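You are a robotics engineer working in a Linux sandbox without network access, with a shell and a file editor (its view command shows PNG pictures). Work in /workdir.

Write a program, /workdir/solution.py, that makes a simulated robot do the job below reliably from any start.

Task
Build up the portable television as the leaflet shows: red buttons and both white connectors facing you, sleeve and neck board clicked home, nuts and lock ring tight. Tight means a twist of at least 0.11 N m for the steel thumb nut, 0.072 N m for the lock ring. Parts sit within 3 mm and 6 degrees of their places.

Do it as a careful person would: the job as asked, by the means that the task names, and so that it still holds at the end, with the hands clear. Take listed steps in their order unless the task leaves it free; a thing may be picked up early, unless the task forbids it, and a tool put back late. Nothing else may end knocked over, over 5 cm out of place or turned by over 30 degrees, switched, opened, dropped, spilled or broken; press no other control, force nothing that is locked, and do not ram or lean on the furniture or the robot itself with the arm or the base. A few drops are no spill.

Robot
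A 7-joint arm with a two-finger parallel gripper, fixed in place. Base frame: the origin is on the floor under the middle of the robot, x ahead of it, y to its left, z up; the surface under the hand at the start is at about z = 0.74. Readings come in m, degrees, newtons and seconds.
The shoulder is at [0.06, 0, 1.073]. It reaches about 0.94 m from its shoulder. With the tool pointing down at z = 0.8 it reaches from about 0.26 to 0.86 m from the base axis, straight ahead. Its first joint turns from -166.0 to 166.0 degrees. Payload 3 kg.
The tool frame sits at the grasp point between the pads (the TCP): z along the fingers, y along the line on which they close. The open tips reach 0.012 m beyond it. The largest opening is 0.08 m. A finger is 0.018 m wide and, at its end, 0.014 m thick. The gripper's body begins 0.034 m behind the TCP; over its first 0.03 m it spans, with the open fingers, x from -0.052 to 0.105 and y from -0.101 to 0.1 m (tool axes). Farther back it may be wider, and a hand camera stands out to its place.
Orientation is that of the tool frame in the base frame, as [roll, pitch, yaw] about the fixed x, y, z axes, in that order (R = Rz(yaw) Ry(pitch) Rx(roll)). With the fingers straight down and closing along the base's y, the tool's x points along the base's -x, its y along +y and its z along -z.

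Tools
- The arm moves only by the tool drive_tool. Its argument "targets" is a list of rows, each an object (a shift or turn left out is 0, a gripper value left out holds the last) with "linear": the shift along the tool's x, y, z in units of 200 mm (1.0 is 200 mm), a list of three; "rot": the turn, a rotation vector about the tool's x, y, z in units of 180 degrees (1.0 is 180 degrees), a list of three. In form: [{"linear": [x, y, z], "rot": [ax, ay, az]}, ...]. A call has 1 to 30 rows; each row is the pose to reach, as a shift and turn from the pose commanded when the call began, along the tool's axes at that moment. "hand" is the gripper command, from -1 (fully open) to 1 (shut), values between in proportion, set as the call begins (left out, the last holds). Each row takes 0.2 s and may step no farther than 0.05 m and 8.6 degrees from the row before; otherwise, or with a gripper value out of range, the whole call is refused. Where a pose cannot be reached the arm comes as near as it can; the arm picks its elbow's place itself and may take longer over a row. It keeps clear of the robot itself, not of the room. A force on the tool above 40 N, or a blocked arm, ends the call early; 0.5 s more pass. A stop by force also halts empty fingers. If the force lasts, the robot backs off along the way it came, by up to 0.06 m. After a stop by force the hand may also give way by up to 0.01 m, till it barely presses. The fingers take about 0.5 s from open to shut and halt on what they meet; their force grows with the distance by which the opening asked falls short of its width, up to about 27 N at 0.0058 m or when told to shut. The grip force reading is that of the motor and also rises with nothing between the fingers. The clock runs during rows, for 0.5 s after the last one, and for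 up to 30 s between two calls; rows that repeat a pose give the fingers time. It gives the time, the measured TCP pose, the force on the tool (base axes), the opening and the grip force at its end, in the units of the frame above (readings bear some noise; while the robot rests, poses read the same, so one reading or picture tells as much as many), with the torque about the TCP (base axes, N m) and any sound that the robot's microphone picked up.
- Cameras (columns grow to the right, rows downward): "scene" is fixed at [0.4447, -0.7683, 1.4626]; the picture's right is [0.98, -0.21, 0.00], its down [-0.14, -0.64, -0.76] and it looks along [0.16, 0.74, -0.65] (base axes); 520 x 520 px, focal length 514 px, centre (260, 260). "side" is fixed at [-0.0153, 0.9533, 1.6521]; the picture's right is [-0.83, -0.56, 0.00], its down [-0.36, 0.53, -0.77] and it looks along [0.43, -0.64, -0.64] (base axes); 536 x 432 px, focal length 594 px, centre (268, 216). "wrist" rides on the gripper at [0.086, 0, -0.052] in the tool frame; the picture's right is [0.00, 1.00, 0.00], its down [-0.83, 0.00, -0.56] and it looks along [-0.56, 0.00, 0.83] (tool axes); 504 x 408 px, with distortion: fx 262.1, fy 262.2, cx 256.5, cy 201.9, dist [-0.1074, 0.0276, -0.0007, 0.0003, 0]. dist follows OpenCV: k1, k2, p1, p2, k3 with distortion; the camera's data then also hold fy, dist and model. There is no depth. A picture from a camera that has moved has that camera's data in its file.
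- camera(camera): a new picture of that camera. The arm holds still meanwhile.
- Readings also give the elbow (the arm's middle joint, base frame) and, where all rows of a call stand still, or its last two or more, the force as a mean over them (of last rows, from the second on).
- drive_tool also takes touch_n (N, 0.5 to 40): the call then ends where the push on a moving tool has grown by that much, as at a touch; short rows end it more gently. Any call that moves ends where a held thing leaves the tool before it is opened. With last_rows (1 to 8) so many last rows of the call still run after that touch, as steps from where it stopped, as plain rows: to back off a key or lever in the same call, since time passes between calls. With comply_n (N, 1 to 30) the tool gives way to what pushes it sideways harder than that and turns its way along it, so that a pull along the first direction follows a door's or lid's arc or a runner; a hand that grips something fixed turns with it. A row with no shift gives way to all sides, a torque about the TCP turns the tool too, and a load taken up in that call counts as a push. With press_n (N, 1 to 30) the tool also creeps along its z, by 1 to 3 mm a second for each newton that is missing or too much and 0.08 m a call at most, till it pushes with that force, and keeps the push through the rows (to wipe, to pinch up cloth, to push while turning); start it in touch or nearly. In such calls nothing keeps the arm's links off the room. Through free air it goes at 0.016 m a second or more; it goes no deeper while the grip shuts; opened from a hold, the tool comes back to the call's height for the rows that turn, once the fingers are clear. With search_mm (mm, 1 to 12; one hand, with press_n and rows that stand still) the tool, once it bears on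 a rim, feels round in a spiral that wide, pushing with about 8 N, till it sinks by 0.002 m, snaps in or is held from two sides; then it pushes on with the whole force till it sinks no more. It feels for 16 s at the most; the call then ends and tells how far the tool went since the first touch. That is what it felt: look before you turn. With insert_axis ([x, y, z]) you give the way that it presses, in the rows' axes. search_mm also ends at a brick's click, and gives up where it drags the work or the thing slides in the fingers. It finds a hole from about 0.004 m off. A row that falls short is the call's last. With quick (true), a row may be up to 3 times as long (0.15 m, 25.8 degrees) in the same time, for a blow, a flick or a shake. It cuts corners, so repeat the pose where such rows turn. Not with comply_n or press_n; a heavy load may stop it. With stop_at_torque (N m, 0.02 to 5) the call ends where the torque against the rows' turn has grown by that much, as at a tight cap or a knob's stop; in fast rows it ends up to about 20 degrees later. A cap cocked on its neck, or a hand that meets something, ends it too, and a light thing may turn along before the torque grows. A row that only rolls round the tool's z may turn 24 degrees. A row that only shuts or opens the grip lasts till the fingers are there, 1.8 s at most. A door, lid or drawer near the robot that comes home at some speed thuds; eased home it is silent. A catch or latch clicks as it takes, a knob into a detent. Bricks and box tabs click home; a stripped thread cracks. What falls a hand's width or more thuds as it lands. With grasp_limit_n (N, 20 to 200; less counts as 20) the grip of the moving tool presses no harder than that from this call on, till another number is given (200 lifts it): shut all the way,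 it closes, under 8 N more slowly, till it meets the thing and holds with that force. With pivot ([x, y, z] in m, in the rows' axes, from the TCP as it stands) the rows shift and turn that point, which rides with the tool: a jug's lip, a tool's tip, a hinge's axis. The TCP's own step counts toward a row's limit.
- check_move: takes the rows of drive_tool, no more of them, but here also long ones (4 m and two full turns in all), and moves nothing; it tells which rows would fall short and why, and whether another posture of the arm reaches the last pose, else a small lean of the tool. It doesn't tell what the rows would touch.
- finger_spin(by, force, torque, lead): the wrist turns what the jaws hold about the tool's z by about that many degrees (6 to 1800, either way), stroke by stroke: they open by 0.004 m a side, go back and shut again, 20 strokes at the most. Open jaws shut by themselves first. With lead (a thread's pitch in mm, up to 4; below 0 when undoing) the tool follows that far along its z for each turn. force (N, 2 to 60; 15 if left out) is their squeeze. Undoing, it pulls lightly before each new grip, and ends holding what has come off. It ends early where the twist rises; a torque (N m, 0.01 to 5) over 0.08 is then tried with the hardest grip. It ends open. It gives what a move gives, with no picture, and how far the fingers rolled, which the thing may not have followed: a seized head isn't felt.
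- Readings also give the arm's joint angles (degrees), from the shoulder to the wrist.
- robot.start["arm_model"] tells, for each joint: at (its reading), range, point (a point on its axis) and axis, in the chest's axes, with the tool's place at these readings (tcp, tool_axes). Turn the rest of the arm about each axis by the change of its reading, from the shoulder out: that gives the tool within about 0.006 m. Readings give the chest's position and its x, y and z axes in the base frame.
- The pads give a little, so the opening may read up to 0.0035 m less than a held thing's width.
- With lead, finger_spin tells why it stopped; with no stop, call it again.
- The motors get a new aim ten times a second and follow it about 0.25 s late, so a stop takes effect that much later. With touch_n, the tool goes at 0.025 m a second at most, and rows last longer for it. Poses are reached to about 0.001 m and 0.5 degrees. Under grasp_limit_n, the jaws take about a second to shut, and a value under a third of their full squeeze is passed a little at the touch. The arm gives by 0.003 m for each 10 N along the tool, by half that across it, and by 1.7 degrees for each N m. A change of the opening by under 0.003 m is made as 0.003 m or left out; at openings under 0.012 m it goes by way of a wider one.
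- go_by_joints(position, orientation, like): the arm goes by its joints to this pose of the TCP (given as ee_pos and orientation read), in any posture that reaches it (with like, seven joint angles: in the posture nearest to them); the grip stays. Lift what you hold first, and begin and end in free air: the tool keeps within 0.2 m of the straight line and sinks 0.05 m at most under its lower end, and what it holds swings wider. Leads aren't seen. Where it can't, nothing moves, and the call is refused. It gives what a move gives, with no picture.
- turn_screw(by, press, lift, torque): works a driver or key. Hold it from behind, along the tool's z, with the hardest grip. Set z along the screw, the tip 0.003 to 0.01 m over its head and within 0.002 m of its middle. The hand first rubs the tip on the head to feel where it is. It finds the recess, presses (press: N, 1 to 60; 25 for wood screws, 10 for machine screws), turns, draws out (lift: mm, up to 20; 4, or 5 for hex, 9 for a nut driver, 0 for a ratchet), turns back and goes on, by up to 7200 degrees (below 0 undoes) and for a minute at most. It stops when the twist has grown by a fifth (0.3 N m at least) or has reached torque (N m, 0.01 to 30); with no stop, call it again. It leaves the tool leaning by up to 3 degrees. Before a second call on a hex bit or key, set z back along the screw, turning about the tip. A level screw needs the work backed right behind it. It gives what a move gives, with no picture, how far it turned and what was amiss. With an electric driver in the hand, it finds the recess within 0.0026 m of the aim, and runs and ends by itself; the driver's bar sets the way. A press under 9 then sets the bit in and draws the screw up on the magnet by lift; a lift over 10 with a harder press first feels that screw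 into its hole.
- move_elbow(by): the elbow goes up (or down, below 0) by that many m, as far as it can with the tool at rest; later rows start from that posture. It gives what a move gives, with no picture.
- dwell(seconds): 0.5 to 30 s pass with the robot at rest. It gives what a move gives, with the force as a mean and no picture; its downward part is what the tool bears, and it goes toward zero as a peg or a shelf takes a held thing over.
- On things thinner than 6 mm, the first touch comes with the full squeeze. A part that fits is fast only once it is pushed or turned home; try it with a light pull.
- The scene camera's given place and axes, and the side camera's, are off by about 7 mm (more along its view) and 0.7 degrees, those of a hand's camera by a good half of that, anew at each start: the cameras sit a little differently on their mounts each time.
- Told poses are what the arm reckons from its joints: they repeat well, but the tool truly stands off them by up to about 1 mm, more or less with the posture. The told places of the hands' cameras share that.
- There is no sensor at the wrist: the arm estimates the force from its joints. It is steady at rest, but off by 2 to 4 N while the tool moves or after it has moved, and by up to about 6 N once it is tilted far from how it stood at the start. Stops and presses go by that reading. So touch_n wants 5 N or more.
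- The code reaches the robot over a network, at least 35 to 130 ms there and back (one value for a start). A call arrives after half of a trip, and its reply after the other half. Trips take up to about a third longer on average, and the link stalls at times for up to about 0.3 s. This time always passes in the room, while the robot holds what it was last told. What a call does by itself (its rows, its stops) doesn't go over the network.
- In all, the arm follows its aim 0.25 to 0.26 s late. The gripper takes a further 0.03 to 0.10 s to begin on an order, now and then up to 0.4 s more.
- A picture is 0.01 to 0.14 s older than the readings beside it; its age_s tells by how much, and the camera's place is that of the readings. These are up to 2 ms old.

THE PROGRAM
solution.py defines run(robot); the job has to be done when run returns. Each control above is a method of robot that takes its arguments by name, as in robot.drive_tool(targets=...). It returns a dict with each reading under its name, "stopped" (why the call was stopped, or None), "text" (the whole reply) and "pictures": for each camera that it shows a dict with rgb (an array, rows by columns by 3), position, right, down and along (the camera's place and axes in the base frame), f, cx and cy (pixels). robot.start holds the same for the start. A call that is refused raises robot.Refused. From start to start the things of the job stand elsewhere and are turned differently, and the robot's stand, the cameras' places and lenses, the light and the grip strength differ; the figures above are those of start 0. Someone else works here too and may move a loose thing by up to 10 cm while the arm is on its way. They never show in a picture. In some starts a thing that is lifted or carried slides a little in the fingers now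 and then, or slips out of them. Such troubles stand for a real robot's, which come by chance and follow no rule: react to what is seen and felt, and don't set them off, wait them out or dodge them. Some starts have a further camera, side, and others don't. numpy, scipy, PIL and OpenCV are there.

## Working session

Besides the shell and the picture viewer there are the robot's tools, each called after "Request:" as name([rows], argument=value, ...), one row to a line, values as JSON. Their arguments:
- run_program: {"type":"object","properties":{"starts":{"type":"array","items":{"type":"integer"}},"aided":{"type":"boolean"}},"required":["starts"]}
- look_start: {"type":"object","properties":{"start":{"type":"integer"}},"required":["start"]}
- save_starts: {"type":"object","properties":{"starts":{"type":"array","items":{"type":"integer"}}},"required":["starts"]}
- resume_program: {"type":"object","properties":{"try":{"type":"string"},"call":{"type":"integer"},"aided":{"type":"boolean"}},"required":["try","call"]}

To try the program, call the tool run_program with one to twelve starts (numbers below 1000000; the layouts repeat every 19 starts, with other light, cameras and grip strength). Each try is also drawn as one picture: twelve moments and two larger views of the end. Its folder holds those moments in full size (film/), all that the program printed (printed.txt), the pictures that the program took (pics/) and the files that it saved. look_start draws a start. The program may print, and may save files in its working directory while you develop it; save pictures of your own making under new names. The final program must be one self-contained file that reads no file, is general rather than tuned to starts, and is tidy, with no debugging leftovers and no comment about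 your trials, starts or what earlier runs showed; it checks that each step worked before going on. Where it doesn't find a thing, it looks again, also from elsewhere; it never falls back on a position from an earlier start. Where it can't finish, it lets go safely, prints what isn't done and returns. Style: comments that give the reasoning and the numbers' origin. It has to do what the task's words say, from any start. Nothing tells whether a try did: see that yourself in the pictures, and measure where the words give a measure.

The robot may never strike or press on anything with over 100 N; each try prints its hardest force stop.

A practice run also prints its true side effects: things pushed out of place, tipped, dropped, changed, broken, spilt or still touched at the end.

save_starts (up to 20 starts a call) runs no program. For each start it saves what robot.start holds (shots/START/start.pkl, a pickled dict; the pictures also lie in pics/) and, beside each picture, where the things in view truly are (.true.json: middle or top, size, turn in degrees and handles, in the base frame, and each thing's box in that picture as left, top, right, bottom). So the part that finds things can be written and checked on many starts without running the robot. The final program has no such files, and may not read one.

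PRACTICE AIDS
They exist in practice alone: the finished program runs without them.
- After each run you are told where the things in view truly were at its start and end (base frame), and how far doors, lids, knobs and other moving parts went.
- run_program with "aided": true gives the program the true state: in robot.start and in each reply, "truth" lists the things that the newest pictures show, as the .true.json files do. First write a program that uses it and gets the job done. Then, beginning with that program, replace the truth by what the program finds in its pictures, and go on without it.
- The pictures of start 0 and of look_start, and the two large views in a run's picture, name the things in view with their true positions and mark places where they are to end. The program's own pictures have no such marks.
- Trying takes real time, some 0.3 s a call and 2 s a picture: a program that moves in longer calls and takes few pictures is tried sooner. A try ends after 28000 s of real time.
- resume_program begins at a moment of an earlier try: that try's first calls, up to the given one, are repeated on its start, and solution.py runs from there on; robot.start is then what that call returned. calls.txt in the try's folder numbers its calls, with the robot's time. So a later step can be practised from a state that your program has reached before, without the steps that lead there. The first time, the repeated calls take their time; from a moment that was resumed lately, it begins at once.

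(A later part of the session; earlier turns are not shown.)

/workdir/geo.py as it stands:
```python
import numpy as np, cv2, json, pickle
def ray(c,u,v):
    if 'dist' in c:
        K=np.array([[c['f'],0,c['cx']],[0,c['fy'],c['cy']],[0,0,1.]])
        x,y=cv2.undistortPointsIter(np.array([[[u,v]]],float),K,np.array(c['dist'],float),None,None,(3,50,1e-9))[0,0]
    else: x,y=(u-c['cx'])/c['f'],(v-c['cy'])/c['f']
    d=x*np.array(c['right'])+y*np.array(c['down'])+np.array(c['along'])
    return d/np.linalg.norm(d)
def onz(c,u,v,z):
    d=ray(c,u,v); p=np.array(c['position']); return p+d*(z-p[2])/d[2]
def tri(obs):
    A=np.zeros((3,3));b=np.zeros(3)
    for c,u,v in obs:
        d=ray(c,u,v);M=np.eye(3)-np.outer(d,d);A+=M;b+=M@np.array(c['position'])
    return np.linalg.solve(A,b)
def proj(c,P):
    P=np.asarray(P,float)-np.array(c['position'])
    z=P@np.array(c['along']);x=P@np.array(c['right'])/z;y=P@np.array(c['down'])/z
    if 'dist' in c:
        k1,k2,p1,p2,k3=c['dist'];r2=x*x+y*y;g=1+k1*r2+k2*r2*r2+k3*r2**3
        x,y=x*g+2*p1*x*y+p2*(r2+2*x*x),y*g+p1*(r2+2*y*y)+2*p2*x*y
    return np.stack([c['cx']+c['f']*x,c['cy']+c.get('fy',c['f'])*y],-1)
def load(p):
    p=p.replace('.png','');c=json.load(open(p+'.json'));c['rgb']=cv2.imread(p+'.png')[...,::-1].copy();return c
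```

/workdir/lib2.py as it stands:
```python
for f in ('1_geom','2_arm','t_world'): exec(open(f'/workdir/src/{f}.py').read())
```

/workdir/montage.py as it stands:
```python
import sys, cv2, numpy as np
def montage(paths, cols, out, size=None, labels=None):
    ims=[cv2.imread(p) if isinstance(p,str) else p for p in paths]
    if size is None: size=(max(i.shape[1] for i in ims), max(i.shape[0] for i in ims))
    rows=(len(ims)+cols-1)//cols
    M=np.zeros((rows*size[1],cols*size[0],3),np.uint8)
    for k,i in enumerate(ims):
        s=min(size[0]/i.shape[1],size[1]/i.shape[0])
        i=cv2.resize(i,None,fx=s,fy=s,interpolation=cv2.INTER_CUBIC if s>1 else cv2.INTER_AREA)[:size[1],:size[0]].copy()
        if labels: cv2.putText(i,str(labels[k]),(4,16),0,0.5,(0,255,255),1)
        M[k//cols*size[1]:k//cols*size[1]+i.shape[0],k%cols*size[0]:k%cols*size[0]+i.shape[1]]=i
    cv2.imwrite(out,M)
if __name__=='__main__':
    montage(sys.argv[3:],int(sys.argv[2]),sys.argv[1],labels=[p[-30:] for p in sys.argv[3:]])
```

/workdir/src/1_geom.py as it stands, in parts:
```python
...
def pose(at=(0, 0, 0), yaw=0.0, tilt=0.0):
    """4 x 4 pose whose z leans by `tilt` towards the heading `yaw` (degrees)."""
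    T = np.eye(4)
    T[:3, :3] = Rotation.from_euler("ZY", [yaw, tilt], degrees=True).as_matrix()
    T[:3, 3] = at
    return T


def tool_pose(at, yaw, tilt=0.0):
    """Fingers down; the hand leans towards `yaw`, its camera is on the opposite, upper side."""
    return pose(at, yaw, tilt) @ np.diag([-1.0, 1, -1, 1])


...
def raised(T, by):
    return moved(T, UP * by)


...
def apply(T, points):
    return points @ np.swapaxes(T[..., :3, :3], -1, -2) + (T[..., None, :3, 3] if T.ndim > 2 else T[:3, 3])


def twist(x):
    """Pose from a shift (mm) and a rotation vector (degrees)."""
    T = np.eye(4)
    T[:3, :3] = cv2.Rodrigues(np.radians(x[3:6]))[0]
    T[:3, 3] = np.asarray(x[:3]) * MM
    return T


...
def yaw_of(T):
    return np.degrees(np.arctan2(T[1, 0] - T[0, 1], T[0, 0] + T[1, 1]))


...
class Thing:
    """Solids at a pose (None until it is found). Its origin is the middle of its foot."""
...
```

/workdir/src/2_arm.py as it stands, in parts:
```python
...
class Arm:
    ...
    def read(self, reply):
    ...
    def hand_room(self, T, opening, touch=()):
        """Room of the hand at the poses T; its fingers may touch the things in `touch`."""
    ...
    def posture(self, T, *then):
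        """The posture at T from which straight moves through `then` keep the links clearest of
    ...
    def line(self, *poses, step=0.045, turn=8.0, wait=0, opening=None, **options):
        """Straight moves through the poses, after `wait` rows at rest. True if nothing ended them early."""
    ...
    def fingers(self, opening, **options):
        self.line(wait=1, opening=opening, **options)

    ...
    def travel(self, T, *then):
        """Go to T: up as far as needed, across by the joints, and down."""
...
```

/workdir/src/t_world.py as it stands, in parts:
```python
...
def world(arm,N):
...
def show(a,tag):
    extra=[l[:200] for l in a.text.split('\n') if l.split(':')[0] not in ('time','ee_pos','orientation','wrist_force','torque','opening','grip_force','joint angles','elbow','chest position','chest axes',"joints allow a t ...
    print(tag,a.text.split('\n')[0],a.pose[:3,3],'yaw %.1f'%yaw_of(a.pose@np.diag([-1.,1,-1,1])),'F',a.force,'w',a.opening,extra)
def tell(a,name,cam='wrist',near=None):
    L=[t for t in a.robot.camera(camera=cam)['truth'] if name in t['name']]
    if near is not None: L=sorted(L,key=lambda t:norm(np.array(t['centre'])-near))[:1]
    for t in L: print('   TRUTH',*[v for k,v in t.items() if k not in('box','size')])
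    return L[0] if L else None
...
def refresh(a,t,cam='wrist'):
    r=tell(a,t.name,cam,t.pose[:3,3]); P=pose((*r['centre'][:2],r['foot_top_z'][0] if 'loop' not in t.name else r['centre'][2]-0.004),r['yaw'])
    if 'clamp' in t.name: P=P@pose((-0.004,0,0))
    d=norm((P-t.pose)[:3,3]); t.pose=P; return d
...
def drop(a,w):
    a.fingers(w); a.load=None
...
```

Request:
run_program(starts=[11], aided=true)

```text
start 11: the program crashed; ended at 25 s after 20 calls; force stops 2, the hardest at 45 N; side effects: pt coil is still touched; picture: runs/018_start11/film.png
truly, at the start (base frame, m): oval speaker middle [0.723, 0.158, 0.754], turned -171.0 degrees; button board middle [0.711, -0.37, 0.768], turned -90.0 degrees; degaussing loop middle [0.54, 0.203, 0.744], turned 99.0 degrees; deflection yoke middle [0.711, 0.295, 0.766], turned 142.0 degrees; yoke clamp middle [0.772, -0.141, 0.745], turned 47.0 degrees; purity ring middle [0.635, -0.41, 0.761], turned -90.0 degrees; purity ring middle [0.555, -0.34, 0.761], turned -90.0 degrees; four-pole ring middle [0.555, -0.48, 0.761], turned -90.0 degrees; four-pole ring middle [0.635, -0.34, 0.761], turned -90.0 degrees; six-pole ring middle [0.555, -0.41, 0.761], turned -90.0 degrees; six-pole ring middle [0.635, -0.48, 0.761], turned -90.0 degrees; steel thumb nut middle [0.637, -0.297, 0.748], turned 34.0 degrees; steel thumb nut middle [0.77, -0.213, 0.748], turned -143.0 degrees; magnet sleeve middle [0.626, -0.538, 0.755], turned 9.0 degrees; lock ring middle [0.763, -0.395, 0.745], turned -57.0 degrees; neck board middle [0.79, -0.002, 0.751], turned -43.0 degrees
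truly, at the end (base frame, m): oval speaker middle [0.728, 0.158, 0.754], turned -173.0 degrees; button board middle [0.711, -0.37, 0.768], turned -90.0 degrees; degaussing loop middle [0.692, 0.184, 0.817], turned -109.0 degrees; deflection yoke middle [0.704, 0.31, 0.766], turned 142.0 degrees; yoke clamp middle [0.772, -0.141, 0.745], turned 47.0 degrees; purity ring middle [0.635, -0.41, 0.761], turned -90.0 degrees; purity ring middle [0.555, -0.34, 0.761], turned -90.0 degrees; four-pole ring middle [0.555, -0.48, 0.761], turned -90.0 degrees; four-pole ring middle [0.635, -0.34, 0.761], turned -90.0 degrees; six-pole ring middle [0.555, -0.41, 0.761], turned -90.0 degrees; six-pole ring middle [0.635, -0.48, 0.761], turned -90.0 degrees; steel thumb nut middle [0.637, -0.297, 0.748], turned 34.0 degrees; steel thumb nut middle [0.77, -0.213, 0.748], turned -143.0 degrees; magnet sleeve middle [0.626, -0.538, 0.755], turned 9.0 degrees; lock ring middle [0.763, -0.395, 0.745], turned -57.0 degrees; neck board middle [0.79, -0.002, 0.751], turned -43.0 degrees
   TRUTH degaussing loop [0.54, 0.203, 0.744] 99.0 0 [0.738, 0.75]
got degaussing loop time: 6.3 [0.6197 0.1651 0.7537] yaw -81.0 F [-0.9  1.2 -2.2] w 0.007 []
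   TRUTH degaussing loop [0.541, 0.202, 0.76] 99.0 10 [0.737, 0.783]
   TRUTH degaussing loop [0.574, -0.074, 0.925] -90.0 73 [0.843, 1.008]
loop down time: 18.4 [ 0.5561 -0.03    0.8739] yaw 90.1 F [ 0.3  0.  -0.1] w 0.0 ['stops so far: 1, the hardest at 41 N', "stopped in row 2: the force on the tool changed by as much as was asked; the commanded pose now lies on the row's line, as far along as the tool got"]
   TRUTH degaussing loop [0.543, -0.083, 0.818] -89.0 106 [0.741, 0.895]
rel time: 20.3 [ 0.555  -0.0296  0.9044] yaw 90.1 F [-1.  -0.3 -2.3] w 0.018 ['stops so far: 1, the hardest at 41 N']
   TRUTH degaussing loop [0.546, -0.056, 0.835] -93.0 107 [0.732, 0.937]
Traceback (most recent call last):
  File "solution.py", line 9, in run
    g=pick(a,Y,V(55),0.045,[pose(N+[0,0,0.888],-90)]); T=g@inv(a.grasp); a.travel(raised(T,0.1),T); tell(a,'deflection')
  File "<string>", line 43, in pick
  File "<string>", line 240, in travel
<run_path>.Trouble: a move was stopped
```

```bash
cd /workdir
cat > t1.py <<'EOF'
exec(open('/workdir/lib2.py').read())
class R: start={'orientation':[180,0,180],'ee_pos':[.4,0,1.1],'joint angles':[22.1, -36.2, 0.4, 148.4, 0.3, 67.8, 22.2],'opening':.08,'wrist_force':[0,0,0]}
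a=Arm(R)
for Ny in (-0.08,0.12):
  N=np.array([0.625,Ny,0]); a.things=[Thing('set',tv(),pose((N[0],N[1],TABLE)))]
  for yaw in (0,180):
    P=[(-105,0.994,0),(0,0.994,10),(38,0.994,25),(42,0.95,35),(46,0.905,42),(68,0.873,42),(82,0.84,42),(88,0.812,42)]
    Ts=[pose(N+[0,y*MM,z])@twist([0,0,0,-r,0,0])@tool_pose((0,0,0),yaw) for y,z,r in P]
    print([round(float(np.hypot(y+90,(z-0.785)/MM))) for y,z,r in P],a.hand_room(np.array(Ts),0.008),a.hand_room(np.array(Ts[-1:]),0.02),a.posture(*Ts))
EOF
python3 t1.py
cat > solution.py <<'EOF'
exec(open('/workdir/lib2.py').read())
def run(robot):
    a=Arm(robot); world(a,N)
    L=get(a,'loop')
    for side in (0,180):
        F=L.pose@pose(yaw=side)   # held side at +x of F; ends at +y of the set
        def at(x,z): return F@tool_pose((x*MM,0,z*MM),-90)
        arc=[at(-90+r*np.cos(np.radians(t)),4+r*np.sin(np.radians(t))+9.5) for t,r in ((0,180),(20,180),(40,180),(60,179),(75,176),(88,170))]
        if a.posture(raised(arc[0],0.04),*arc) is not None: break
    a.fingers(0.025); a.travel(raised(arc[0],0.04),*arc); a.line(arc[0]); a.fingers(0); show(a,'got')
    a.line(*arc[1:4],step=0.025); show(a,'60'); tell(a,'loop','scene')
    a.line(*arc[4:],step=0.025); show(a,'88'); tell(a,'loop','scene'); a.robot.camera(camera='wrist')
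    a.line(raised(a.aim,0.07),step=0.02); show(a,'up'); tell(a,'loop','scene'); a.robot.camera(camera='wrist')
    a.load,a.grasp=L,twist([0,0,90,90,0,0])@twist([0,0,-4,0,0,90])
    P=[(-105,0.994,0),(0,0.994,10),(38,0.994,25),(42,0.95,35),(46,0.905,42),(68,0.873,42),(82,0.84,42),(88,0.812,42)]
    Ts=[pose(N+[0,y*MM,z])@twist([0,0,0,-r,0,0])@tool_pose((0,0,0),0) for y,z,r in P]
    a.travel(*Ts); show(a,'there'); tell(a,'loop','scene')
    for T in Ts[1:]:
        a.line(T,step=0.02); show(a,'lay'); tell(a,'loop','scene')
    drop(a,0.02); a.line(a.aim@pose((0,0,-0.05))); show(a,'rel'); refresh(a,L,'scene'); a.robot.camera(camera='wrist')
    a.travel(tool_pose(N+[-0.1,0,0.95],0)); a.robot.camera(camera='wrist')
EOF
```

```text
[210, 228, 245, 211, 181, 181, 181, 180] [0.05   0.0083 0.0214 0.0117 0.0114 0.0112 0.0176 0.0013] [0.0013] [[-53.9564  15.6598  37.9206 113.8444 -11.792   54.267  -10.1302]]
[210, 228, 245, 211, 181, 181, 181, 180] [0.05   0.0083 0.0214 0.0117 0.0114 0.0112 0.0176 0.0013] [0.0013] None
[210, 228, 245, 211, 181, 181, 181, 180] [0.05   0.0083 0.0214 0.0117 0.0114 0.0112 0.0176 0.0013] [0.0013] [[ 66.5216  20.149  -68.5372 119.6547  23.0479  54.9688 -14.4792]]
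[210, 228, 245, 211, 181, 181, 181, 180] [0.05   0.0083 0.0214 0.0117 0.0114 0.0112 0.0176 0.0013] [0.0013] None
```

```bash
cd /workdir && sed -i 's/(88,0.812,42)/(87,0.818,42)/' solution.py
```

```text
(no output)
```

Request:
run_program(starts=[11], aided=true)

```text
start 11: the program ran to its end; ended at 31 s after 38 calls; force stops 0; side effects: none; picture: runs/019_start11/film.png
truly, at the start (base frame, m): oval speaker middle [0.723, 0.158, 0.754], turned -171.0 degrees; button board middle [0.711, -0.37, 0.768], turned -90.0 degrees; degaussing loop middle [0.54, 0.203, 0.744], turned 99.0 degrees; deflection yoke middle [0.711, 0.295, 0.766], turned 142.0 degrees; yoke clamp middle [0.772, -0.141, 0.745], turned 47.0 degrees; purity ring middle [0.635, -0.41, 0.761], turned -90.0 degrees; purity ring middle [0.555, -0.34, 0.761], turned -90.0 degrees; four-pole ring middle [0.555, -0.48, 0.761], turned -90.0 degrees; four-pole ring middle [0.635, -0.34, 0.761], turned -90.0 degrees; six-pole ring middle [0.555, -0.41, 0.761], turned -90.0 degrees; six-pole ring middle [0.635, -0.48, 0.761], turned -90.0 degrees; steel thumb nut middle [0.637, -0.297, 0.748], turned 34.0 degrees; steel thumb nut middle [0.77, -0.213, 0.748], turned -143.0 degrees; magnet sleeve middle [0.626, -0.538, 0.755], turned 9.0 degrees; lock ring middle [0.763, -0.395, 0.745], turned -57.0 degrees; neck board middle [0.79, -0.002, 0.751], turned -43.0 degrees
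truly, at the end (base frame, m): oval speaker middle [0.723, 0.158, 0.754], turned -171.0 degrees; button board middle [0.711, -0.37, 0.768], turned -90.0 degrees; degaussing loop middle [0.627, -0.082, 0.784], turned 91.0 degrees; deflection yoke middle [0.711, 0.295, 0.766], turned 142.0 degrees; yoke clamp middle [0.772, -0.141, 0.745], turned 47.0 degrees; purity ring middle [0.635, -0.41, 0.761], turned -90.0 degrees; purity ring middle [0.555, -0.34, 0.761], turned -90.0 degrees; four-pole ring middle [0.555, -0.48, 0.761], turned -90.0 degrees; four-pole ring middle [0.635, -0.34, 0.761], turned -90.0 degrees; six-pole ring middle [0.555, -0.41, 0.761], turned -90.0 degrees; six-pole ring middle [0.635, -0.48, 0.761], turned -90.0 degrees; steel thumb nut middle [0.637, -0.297, 0.748], turned 34.0 degrees; steel thumb nut middle [0.77, -0.213, 0.748], turned -143.0 degrees; magnet sleeve middle [0.626, -0.538, 0.755], turned 9.0 degrees; lock ring middle [0.763, -0.395, 0.745], turned -57.0 degrees; neck board middle [0.79, -0.002, 0.751], turned -43.0 degrees
got time: 4.7 [0.5251 0.292  0.7533] yaw 8.8 F [-3.2  0.4 -0.5] w 0.007 []
60 time: 7.1 [0.5401 0.2023 0.908 ] yaw 8.8 F [-1.2  0.8 -4.1] w 0.007 []
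   TRUTH degaussing loop [0.553, 0.123, 0.858] 99.0 26 [0.811, 0.905]
88 time: 8.6 [0.5528 0.1207 0.9238] yaw 9.0 F [-0.1  4.5 -2.7] w 0.007 []
   TRUTH degaussing loop [0.568, 0.038, 0.881] 100.0 21 [0.839, 0.923]
up time: 10.3 [0.5531 0.1198 0.9934] yaw 8.8 F [ 0.5  0.5 -2.8] w 0.007 []
   TRUTH degaussing loop [0.568, 0.041, 0.942] 100.0 26 [0.893, 0.992]
there time: 16.9 [ 0.6246 -0.185   0.994 ] yaw 0.2 F [-0.3 -0.9 -2.8] w 0.007 []
   TRUTH degaussing loop [0.628, -0.256, 0.926] 92.0 38 [0.861, 0.992]
lay time: 18.8 [ 0.6246 -0.0803  0.9944] yaw 0.1 F [-0.5  0.1 -3. ] w 0.007 []
   TRUTH degaussing loop [0.628, -0.161, 0.939] 91.0 29 [0.885, 0.992]
lay time: 19.9 [ 0.6254 -0.0425  0.9939] yaw 0.3 F [-2.7  1.3 -1.4] w 0.007 []
   TRUTH degaussing loop [0.63, -0.122, 0.903] 92.0 40 [0.835, 0.971]
lay time: 20.6 [ 0.6253 -0.042   0.99  ] yaw -0.1 F [-1.7  0.9  0.1] w 0.0 ['heard: thud', 'stopped in row 1: the held thing left the tool; the commanded pose is now the measured one']
   TRUTH degaussing loop [0.627, -0.082, 0.784] 91.0 0 [0.778, 0.79]
lay time: 22.2 [ 0.6251 -0.0334  0.9059] yaw -0.2 F [-0.9 -1.5  0.7] w 0.0 []
   TRUTH degaussing loop [0.627, -0.082, 0.784] 91.0 0 [0.778, 0.79]
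lay time: 23.3 [ 0.6254 -0.0117  0.8737] yaw -0.2 F [-1.3 -0.6 -0.2] w 0.0 []
   TRUTH degaussing loop [0.627, -0.082, 0.784] 91.0 0 [0.778, 0.79]
lay time: 24.4 [0.6241 0.0022 0.8395] yaw -0.2 F [-2.1 -1.5 -1.1] w 0.0 []
   TRUTH degaussing loop [0.627, -0.082, 0.784] 91.0 0 [0.778, 0.79]
lay time: 25.5 [0.625  0.0062 0.8185] yaw -0.2 F [-2.2 -1.1  0.3] w 0.0 []
   TRUTH degaussing loop [0.627, -0.082, 0.784] 91.0 0 [0.778, 0.79]
rel time: 27.5 [0.6247 0.0409 0.8554] yaw -0.0 F [-2.7 -1.5 -0.5] w 0.0201 []
   TRUTH degaussing loop [0.627, -0.082, 0.784] 91.0 0 [0.778, 0.79]
```

```bash
cd /workdir
cat > solution.py <<'EOF'
exec(open('/workdir/lib2.py').read())
def run(robot):
    a=Arm(robot); world(a,N)
    L=get(a,'loop'); ok=False
    for side,flip in itertools.product((0,180),(-90,90)):
        F=L.pose@pose(yaw=side)   # held side at +x of F; ends at +y of the set
        def at(t,r,lean,d): return F@pose(((-90+r*np.cos(np.radians(t)))*MM,0,(4+r*np.sin(np.radians(t)))*MM),0,-lean)@tool_pose((0,0,(12-d)*MM),flip)
        arc=[at(*x) for x in ((0,180,0,3.5),(20,180,20,3.5),(40,180,40,3.5),(60,180,60,3.5),(72,179,70,3.5),(84,179,62,4),(89,179,45,5.5),(90,179,20,8),(90,179,0,10))]
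        q=a.posture(raised(arc[0],0.04),*arc); print(side,flip,q,a.hand_room(np.array(arc),0.008,[L]))
        if q is not None: break
    a.fingers(0.025); a.travel(raised(arc[0],0.04),*arc); a.line(arc[0]); a.fingers(0); show(a,'got')
    a.line(*arc[1:4]); show(a,'60'); tell(a,'loop','scene')
    for T in arc[4:]:
        a.line(T); show(a,'st'); tell(a,'loop','scene')
    a.robot.camera(camera='wrist')
    a.line(raised(a.aim,0.07)); show(a,'up'); tell(a,'loop','scene'); a.robot.camera(camera='wrist')
    a.load,a.grasp=L,twist([0,0,92,90,0,0])@twist([0,0,-4,0,0,90])
    P=[(-105,0.994,0),(0,0.994,10),(38,0.994,25),(42,0.95,35),(46,0.905,42),(68,0.873,42),(82,0.84,42),(87,0.818,42)]
    Ts=[pose(N+[0,y*MM,z])@twist([0,0,0,-r,0,0])@tool_pose((0,0,0.002),0) for y,z,r in P]
    a.travel(*Ts); show(a,'there'); tell(a,'loop','scene')
    for T in Ts[1:]:
        a.line(T,step=0.02); show(a,'lay'); tell(a,'loop','scene')
    drop(a,0.02); a.line(a.aim@pose((0,0,-0.05))); show(a,'rel'); refresh(a,L,'scene'); a.robot.camera(camera='wrist')
    a.travel(tool_pose(N+[-0.1,0,0.95],0)); a.robot.camera(camera='wrist')
EOF
```

```text
(no output)
```

Request:
run_program(starts=[11], aided=true)

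```text
start 11: the program crashed; ended at 15 s after 21 calls; force stops 0; side effects: pt coil is still touched; picture: runs/020_start11/film.png
truly, at the start (base frame, m): oval speaker middle [0.723, 0.158, 0.754], turned -171.0 degrees; button board middle [0.711, -0.37, 0.768], turned -90.0 degrees; degaussing loop middle [0.54, 0.203, 0.744], turned 99.0 degrees; deflection yoke middle [0.711, 0.295, 0.766], turned 142.0 degrees; yoke clamp middle [0.772, -0.141, 0.745], turned 47.0 degrees; purity ring middle [0.635, -0.41, 0.761], turned -90.0 degrees; purity ring middle [0.555, -0.34, 0.761], turned -90.0 degrees; four-pole ring middle [0.555, -0.48, 0.761], turned -90.0 degrees; four-pole ring middle [0.635, -0.34, 0.761], turned -90.0 degrees; six-pole ring middle [0.555, -0.41, 0.761], turned -90.0 degrees; six-pole ring middle [0.635, -0.48, 0.761], turned -90.0 degrees; steel thumb nut middle [0.637, -0.297, 0.748], turned 34.0 degrees; steel thumb nut middle [0.77, -0.213, 0.748], turned -143.0 degrees; magnet sleeve middle [0.626, -0.538, 0.755], turned 9.0 degrees; lock ring middle [0.763, -0.395, 0.745], turned -57.0 degrees; neck board middle [0.79, -0.002, 0.751], turned -43.0 degrees
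truly, at the end (base frame, m): oval speaker middle [0.723, 0.158, 0.754], turned -171.0 degrees; button board middle [0.711, -0.37, 0.768], turned -90.0 degrees; degaussing loop middle [0.563, 0.077, 0.903], turned 103.0 degrees; deflection yoke middle [0.711, 0.295, 0.766], turned 142.0 degrees; yoke clamp middle [0.772, -0.141, 0.745], turned 47.0 degrees; purity ring middle [0.635, -0.41, 0.761], turned -90.0 degrees; purity ring middle [0.555, -0.34, 0.761], turned -90.0 degrees; four-pole ring middle [0.555, -0.48, 0.761], turned -90.0 degrees; four-pole ring middle [0.635, -0.34, 0.761], turned -90.0 degrees; six-pole ring middle [0.555, -0.41, 0.761], turned -90.0 degrees; six-pole ring middle [0.635, -0.48, 0.761], turned -90.0 degrees; steel thumb nut middle [0.637, -0.297, 0.748], turned 34.0 degrees; steel thumb nut middle [0.77, -0.213, 0.748], turned -143.0 degrees; magnet sleeve middle [0.626, -0.538, 0.755], turned 9.0 degrees; lock ring middle [0.763, -0.395, 0.745], turned -57.0 degrees; neck board middle [0.79, -0.002, 0.751], turned -43.0 degrees
0 -90 [[-19.5689  44.065   49.4402 122.0758 -55.0916  40.1133  59.0665]] [0.0385 0.05   0.05   0.05   0.0465 0.038  0.034  0.05   0.05  ]
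got time: 5.3 [0.526  0.2922 0.7524] yaw 8.9 F [-0.1  0.9 -2.2] w 0.007 []
60 time: 7.7 [0.5412 0.1956 0.9041] yaw 9.0 F [ 1.3  4.  -8.1] w 0.007 []
   TRUTH degaussing loop [0.548, 0.158, 0.823] 99.0 59 [0.738, 0.907]
st time: 8.8 [0.547  0.1613 0.9172] yaw 9.0 F [ 2.8  4.1 -8. ] w 0.007 []
   TRUTH degaussing loop [0.551, 0.137, 0.83] 99.0 69 [0.739, 0.921]
st time: 9.6 [0.5522 0.1259 0.9258] yaw 9.0 F [ 1.8  5.  -7.1] w 0.007 []
   TRUTH degaussing loop [0.558, 0.091, 0.843] 99.0 61 [0.757, 0.929]
st time: 10.9 [0.5543 0.1126 0.9274] yaw 9.2 F [ 2.5  2.6 -4.6] w 0.007 []
   TRUTH degaussing loop [0.561, 0.073, 0.844] 99.0 59 [0.76, 0.928]
st time: 12.4 [0.5541 0.1132 0.9277] yaw 8.7 F [-0.3  3.7 -0.2] w 0.007 []
   TRUTH degaussing loop [0.562, 0.072, 0.841] 100.0 59 [0.754, 0.927]
st time: 13.7 [0.5537 0.1156 0.9281] yaw 8.9 F [-1.7  4.7  5.5] w 0.007 []
   TRUTH degaussing loop [0.562, 0.071, 0.841] 100.0 60 [0.754, 0.927]
up time: 14.8 [0.5541 0.1142 0.9949] yaw 9.3 F [-0.3 -0.1 -3.6] w 0.007 []
   TRUTH degaussing loop [0.563, 0.077, 0.903] 103.0 65 [0.812, 0.994]
Traceback (most recent call last):
  File "solution.py", line 20, in run
    a.travel(*Ts); show(a,'there'); tell(a,'loop','scene')
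    ~~~~~~~~^^^^^
  File "<string>", line 241, in travel
<run_path>.Trouble: there is no free way
```

```bash
cd /workdir && cat > offline.py <<'EOF'
exec(open('/workdir/lib2.py').read())
import json,glob,time
def truth(n):
    L={}
    for f in sorted(glob.glob(f'/workdir/shots/{n}/pics/*.true.json')):
        d=json.load(open(f))
        for t in (d if isinstance(d,list) else d['things']): L[t['name'],tuple(t['centre'])]=t
    return list(L.values())
class Fake:
    start={'orientation':[180,0,180],'ee_pos':[.4,0,1.1],'joint angles':[22.1, -36.2, 0.4, 148.4, 0.3, 67.8, 22.2],'opening':.08,'wrist_force':[0,0,0]}
    def __init__(s,n): s.n=n
    def camera(s,camera): return {'truth':truth(s.n)}
def neck(n): return np.array([0.625,{0:0.07,3:0.12}.get(n%19,-0.08 if n%19 in(2,6,9,10,11,15) else 0.02),0])
def setup(n):
    a=Arm(Fake(n)); world(a,neck(n)); return a
EOF
cat > t1.py <<'EOF'
exec(open('/workdir/offline.py').read())
for n in range(19):
    a=setup(n); L=get(a,'loop'); out=[]
    for side,flip in itertools.product((0,180),(-90,90)):
        F=L.pose@pose(yaw=side)
        def at(t,r,lean,d): return F@pose(((-90+r*np.cos(np.radians(t)))*MM,0,(4+r*np.sin(np.radians(t)))*MM),0,-lean)@tool_pose((0,0,(12-d)*MM),flip)
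        arc=[at(*x) for x in ((0,180,0,3.5),(20,180,20,3.5),(40,180,40,3.5),(60,180,60,3.5),(80,179,80,3.5),(84,179,62,4),(89,179,45,5.5),(90,179,20,8),(90,179,0,10))]
        q=a.posture(raised(arc[0],0.04),*arc); out.append('%s %3.0f'%('ok' if q is not None else '--',a.hand_room(np.array(arc),0.008,[L]).min()/MM))
    print(n,(L.pose[:2,3]).round(3),'rel y %.2f'%(L.pose[1,3]-neck(n)[1]),'%4.0f'%yaw_of(L.pose),out)
EOF
python3 t1.py
```

```text
0 [0.551 0.368] rel y 0.30   49 ['--  39', 'ok  39', '--  39', '--  39']
1 [0.704 0.383] rel y 0.36   26 ['--  39', '--  39', '--  39', '--  39']
2 [0.533 0.208] rel y 0.29  -56 ['--  23', 'ok  23', '--  39', '--  39']
3 [0.552 0.379] rel y 0.26  -13 ['--  39', '--  37', '--  39', '--  39']
4 [0.539 0.321] rel y 0.30   82 ['--  39', 'ok  39', '--  24', '--  24']
5 [0.482 0.328] rel y 0.31   97 ['--  39', '--  39', '--  36', 'ok  36']
6 [0.531 0.168] rel y 0.25  -95 ['--  11', 'ok  11', 'ok  39', 'ok  39']
7 [0.548 0.352] rel y 0.33   70 ['--  39', '--  39', '--  39', '--  39']
8 [0.532 0.289] rel y 0.27   34 ['ok  32', 'ok  32', '--  39', '--  39']
9 [0.577 0.163] rel y 0.24   79 ['--  26', 'ok  30', '--  -5', 'ok  -5']
10 [0.493 0.204] rel y 0.28   48 ['ok  39', 'ok  39', 'ok  39', 'ok  39']
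11 [0.54  0.203] rel y 0.28   99 ['ok  24', 'ok  39', '--   5', 'ok   5']
12 [0.551 0.282] rel y 0.26   69 ['--  39', 'ok  24', '--  35', '--  35']
13 [0.515 0.308] rel y 0.29  104 ['--  31', '--  39', '--   8', 'ok   8']
14 [0.518 0.357] rel y 0.34   99 ['ok  39', 'ok  39', '--  39', '--  39']
15 [0.436 0.155] rel y 0.23 -166 ['--  39', '--  39', '--  39', 'ok  39']
16 [0.42  0.272] rel y 0.25  102 ['--  39', 'ok  39', '--  39', 'ok  39']
17 [0.474 0.28 ] rel y 0.26  -51 ['--  10', 'ok  10', '--  28', 'ok  39']
18 [0.513 0.347] rel y 0.33   73 ['--  39', 'ok  39', '--  39', '--  39']
```

```bash
cd /workdir && python3 - <<'EOF'
s=open('solution.py').read()
s=s.replace("(72,179,70,3.5),(84,179,62,4),(89,179,45,5.5),(90,179,20,8),(90,179,0,10)","(80,180,80,3.5),(81,177.5,80,3.5),(84,177.5,62,4.5),(87,177.5,45,5.5),(89,177.5,20,8),(90,177.5,0,10)")
s=s.replace("itertools.product((0,180),(-90,90))","((0,90),)")
s=s.replace("    a.load,a.grasp=L,twist([0,0,92,90,0,0])@twist([0,0,-4,0,0,90])\n","    a.load,a.grasp=L,twist([0,0,92,0,90,0])@twist([0,0,0,90,0,0])@twist([0,0,-4,0,0,0]); print(apply(a.grasp,L.skin).min(0),apply(a.grasp,L.skin).max(0))\n")
open('solution.py','w').write(s)
EOF
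```

```text
(no output)
```

Request:
run_program(starts=[11], aided=true)

```text
start 11: the program crashed; ended at 20 s after 23 calls; force stops 1, the hardest at 40 N; side effects: pt coil is still touched; picture: runs/021_start11/film.png
truly, at the start (base frame, m): oval speaker middle [0.723, 0.158, 0.754], turned -171.0 degrees; button board middle [0.711, -0.37, 0.768], turned -90.0 degrees; degaussing loop middle [0.54, 0.203, 0.744], turned 99.0 degrees; deflection yoke middle [0.711, 0.295, 0.766], turned 142.0 degrees; yoke clamp middle [0.772, -0.141, 0.745], turned 47.0 degrees; purity ring middle [0.635, -0.41, 0.761], turned -90.0 degrees; purity ring middle [0.555, -0.34, 0.761], turned -90.0 degrees; four-pole ring middle [0.555, -0.48, 0.761], turned -90.0 degrees; four-pole ring middle [0.635, -0.34, 0.761], turned -90.0 degrees; six-pole ring middle [0.555, -0.41, 0.761], turned -90.0 degrees; six-pole ring middle [0.635, -0.48, 0.761], turned -90.0 degrees; steel thumb nut middle [0.637, -0.297, 0.748], turned 34.0 degrees; steel thumb nut middle [0.77, -0.213, 0.748], turned -143.0 degrees; magnet sleeve middle [0.626, -0.538, 0.755], turned 9.0 degrees; lock ring middle [0.763, -0.395, 0.745], turned -57.0 degrees; neck board middle [0.79, -0.002, 0.751], turned -43.0 degrees
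truly, at the end (base frame, m): oval speaker middle [0.723, 0.158, 0.754], turned -171.0 degrees; button board middle [0.711, -0.37, 0.768], turned -90.0 degrees; degaussing loop middle [0.561, 0.077, 0.901], turned 101.0 degrees; deflection yoke middle [0.711, 0.295, 0.766], turned 142.0 degrees; yoke clamp middle [0.772, -0.141, 0.745], turned 47.0 degrees; purity ring middle [0.635, -0.41, 0.761], turned -90.0 degrees; purity ring middle [0.555, -0.34, 0.761], turned -90.0 degrees; four-pole ring middle [0.555, -0.48, 0.761], turned -90.0 degrees; four-pole ring middle [0.635, -0.34, 0.761], turned -90.0 degrees; six-pole ring middle [0.555, -0.41, 0.761], turned -90.0 degrees; six-pole ring middle [0.635, -0.48, 0.761], turned -90.0 degrees; steel thumb nut middle [0.637, -0.297, 0.748], turned 34.0 degrees; steel thumb nut middle [0.77, -0.213, 0.748], turned -143.0 degrees; magnet sleeve middle [0.626, -0.538, 0.755], turned 9.0 degrees; lock ring middle [0.763, -0.395, 0.745], turned -57.0 degrees; neck board middle [0.79, -0.002, 0.751], turned -43.0 degrees
467 -196.9335]] [0.0385 0.05   0.05   0.05   0.0419 0.0387 0.0467 0.05   0.05   0.05  ]
got time: 8.2 [0.5259 0.292  0.7525] yaw -171.2 F [-2.2  0.1 -1.1] w 0.007 []
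60 time: 11.0 [0.5411 0.1955 0.9046] yaw -171.1 F [ 3.2  0.9 -5.1] w 0.007 []
   TRUTH degaussing loop [0.548, 0.158, 0.823] 99.0 59 [0.738, 0.908]
st time: 12.3 [0.5473 0.1597 0.9166] yaw -170.7 F [ 1.9  3.7 -7.1] w 0.007 ['the wrist leant on something, up to 5 N', 'stops so far: 1, the hardest at 40 N', 'stopped in row 3: the force on the tool passed its limit at 40 N (the readings are from after the stop); the commanded pose is now the measured one']
   TRUTH degaussing loop [0.552, 0.136, 0.83] 100.0 69 [0.739, 0.922]
st time: 13.2 [0.5473 0.1585 0.9168] yaw -170.6 F [ 1.9  4.5 -7.6] w 0.007 ['the wrist leant on something, up to 13 N', 'stops so far: 2, the hardest at 40 N', 'stopped in row 2: the arm was blocked (hand on something outside); the commanded pose is now the measured one']
   TRUTH degaussing loop [0.551, 0.136, 0.83] 100.0 70 [0.738, 0.922]
st time: 14.3 [0.5518 0.1265 0.9236] yaw -171.0 F [ 3.6  5.1 -7.5] w 0.007 ['the wrist leant on something, up to 9 N', 'stops so far: 2, the hardest at 40 N']
   TRUTH degaussing loop [0.558, 0.088, 0.843] 99.0 59 [0.758, 0.927]
st time: 15.6 [0.5528 0.1195 0.9258] yaw -171.0 F [ 3.   2.4 -4.1] w 0.007 ['stops so far: 2, the hardest at 40 N']
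   TRUTH degaussing loop [0.561, 0.075, 0.846] 99.0 55 [0.765, 0.928]
st time: 17.1 [0.5534 0.1159 0.9259] yaw -170.7 F [ 0.9 -0.5 -2.7] w 0.007 ['stops so far: 2, the hardest at 40 N']
   TRUTH degaussing loop [0.561, 0.072, 0.84] 100.0 57 [0.756, 0.923]
st time: 18.3 [0.5541 0.1164 0.9268] yaw -171.1 F [-0.3  3.4  5.2] w 0.007 ['stops so far: 2, the hardest at 40 N']
   TRUTH degaussing loop [0.562, 0.07, 0.84] 100.0 58 [0.755, 0.925]
up time: 19.5 [0.5532 0.1148 0.9933] yaw -170.8 F [-1.   0.4 -2.7] w 0.007 ['stops so far: 2, the hardest at 40 N']
   TRUTH degaussing loop [0.561, 0.078, 0.902] 101.0 64 [0.812, 0.991]
[-0.078 -0.004 -0.003] [0.078 0.004 0.187]
Traceback (most recent call last):
  File "solution.py", line 20, in run
    a.travel(*Ts); show(a,'there'); tell(a,'loop','scene')
    ~~~~~~~~^^^^^
  File "<string>", line 241, in travel
<run_path>.Trouble: there is no free way
```

```bash
cd /workdir
cat > t2.py <<'EOF'
from geo import *
from montage import montage
ims=[]
for n in (0,1,3,9,16,15):
    c=load(f'shots/{n}/pics/000_scene'); s=0.003
    y,x=np.meshgrid(np.arange(0.7,-0.6,-s),np.arange(0.6,0.15,-s))
    q=proj(c,np.stack([x,y,0*x+0.74],-1)).astype(np.float32); im=cv2.remap(c['rgb'][...,::-1],q[...,0],q[...,1],cv2.INTER_LINEAR)
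    for X in (0.25,0.3,0.35): cv2.line(im,(0,int((0.6-X)/s)),(15,int((0.6-X)/s)),(0,0,255))
    ims.append(im)
montage(ims,3,'tmp/a.png',labels=[0,1,3,9,16,15])
EOF
python3 t2.py
```

```text
(no output)
```

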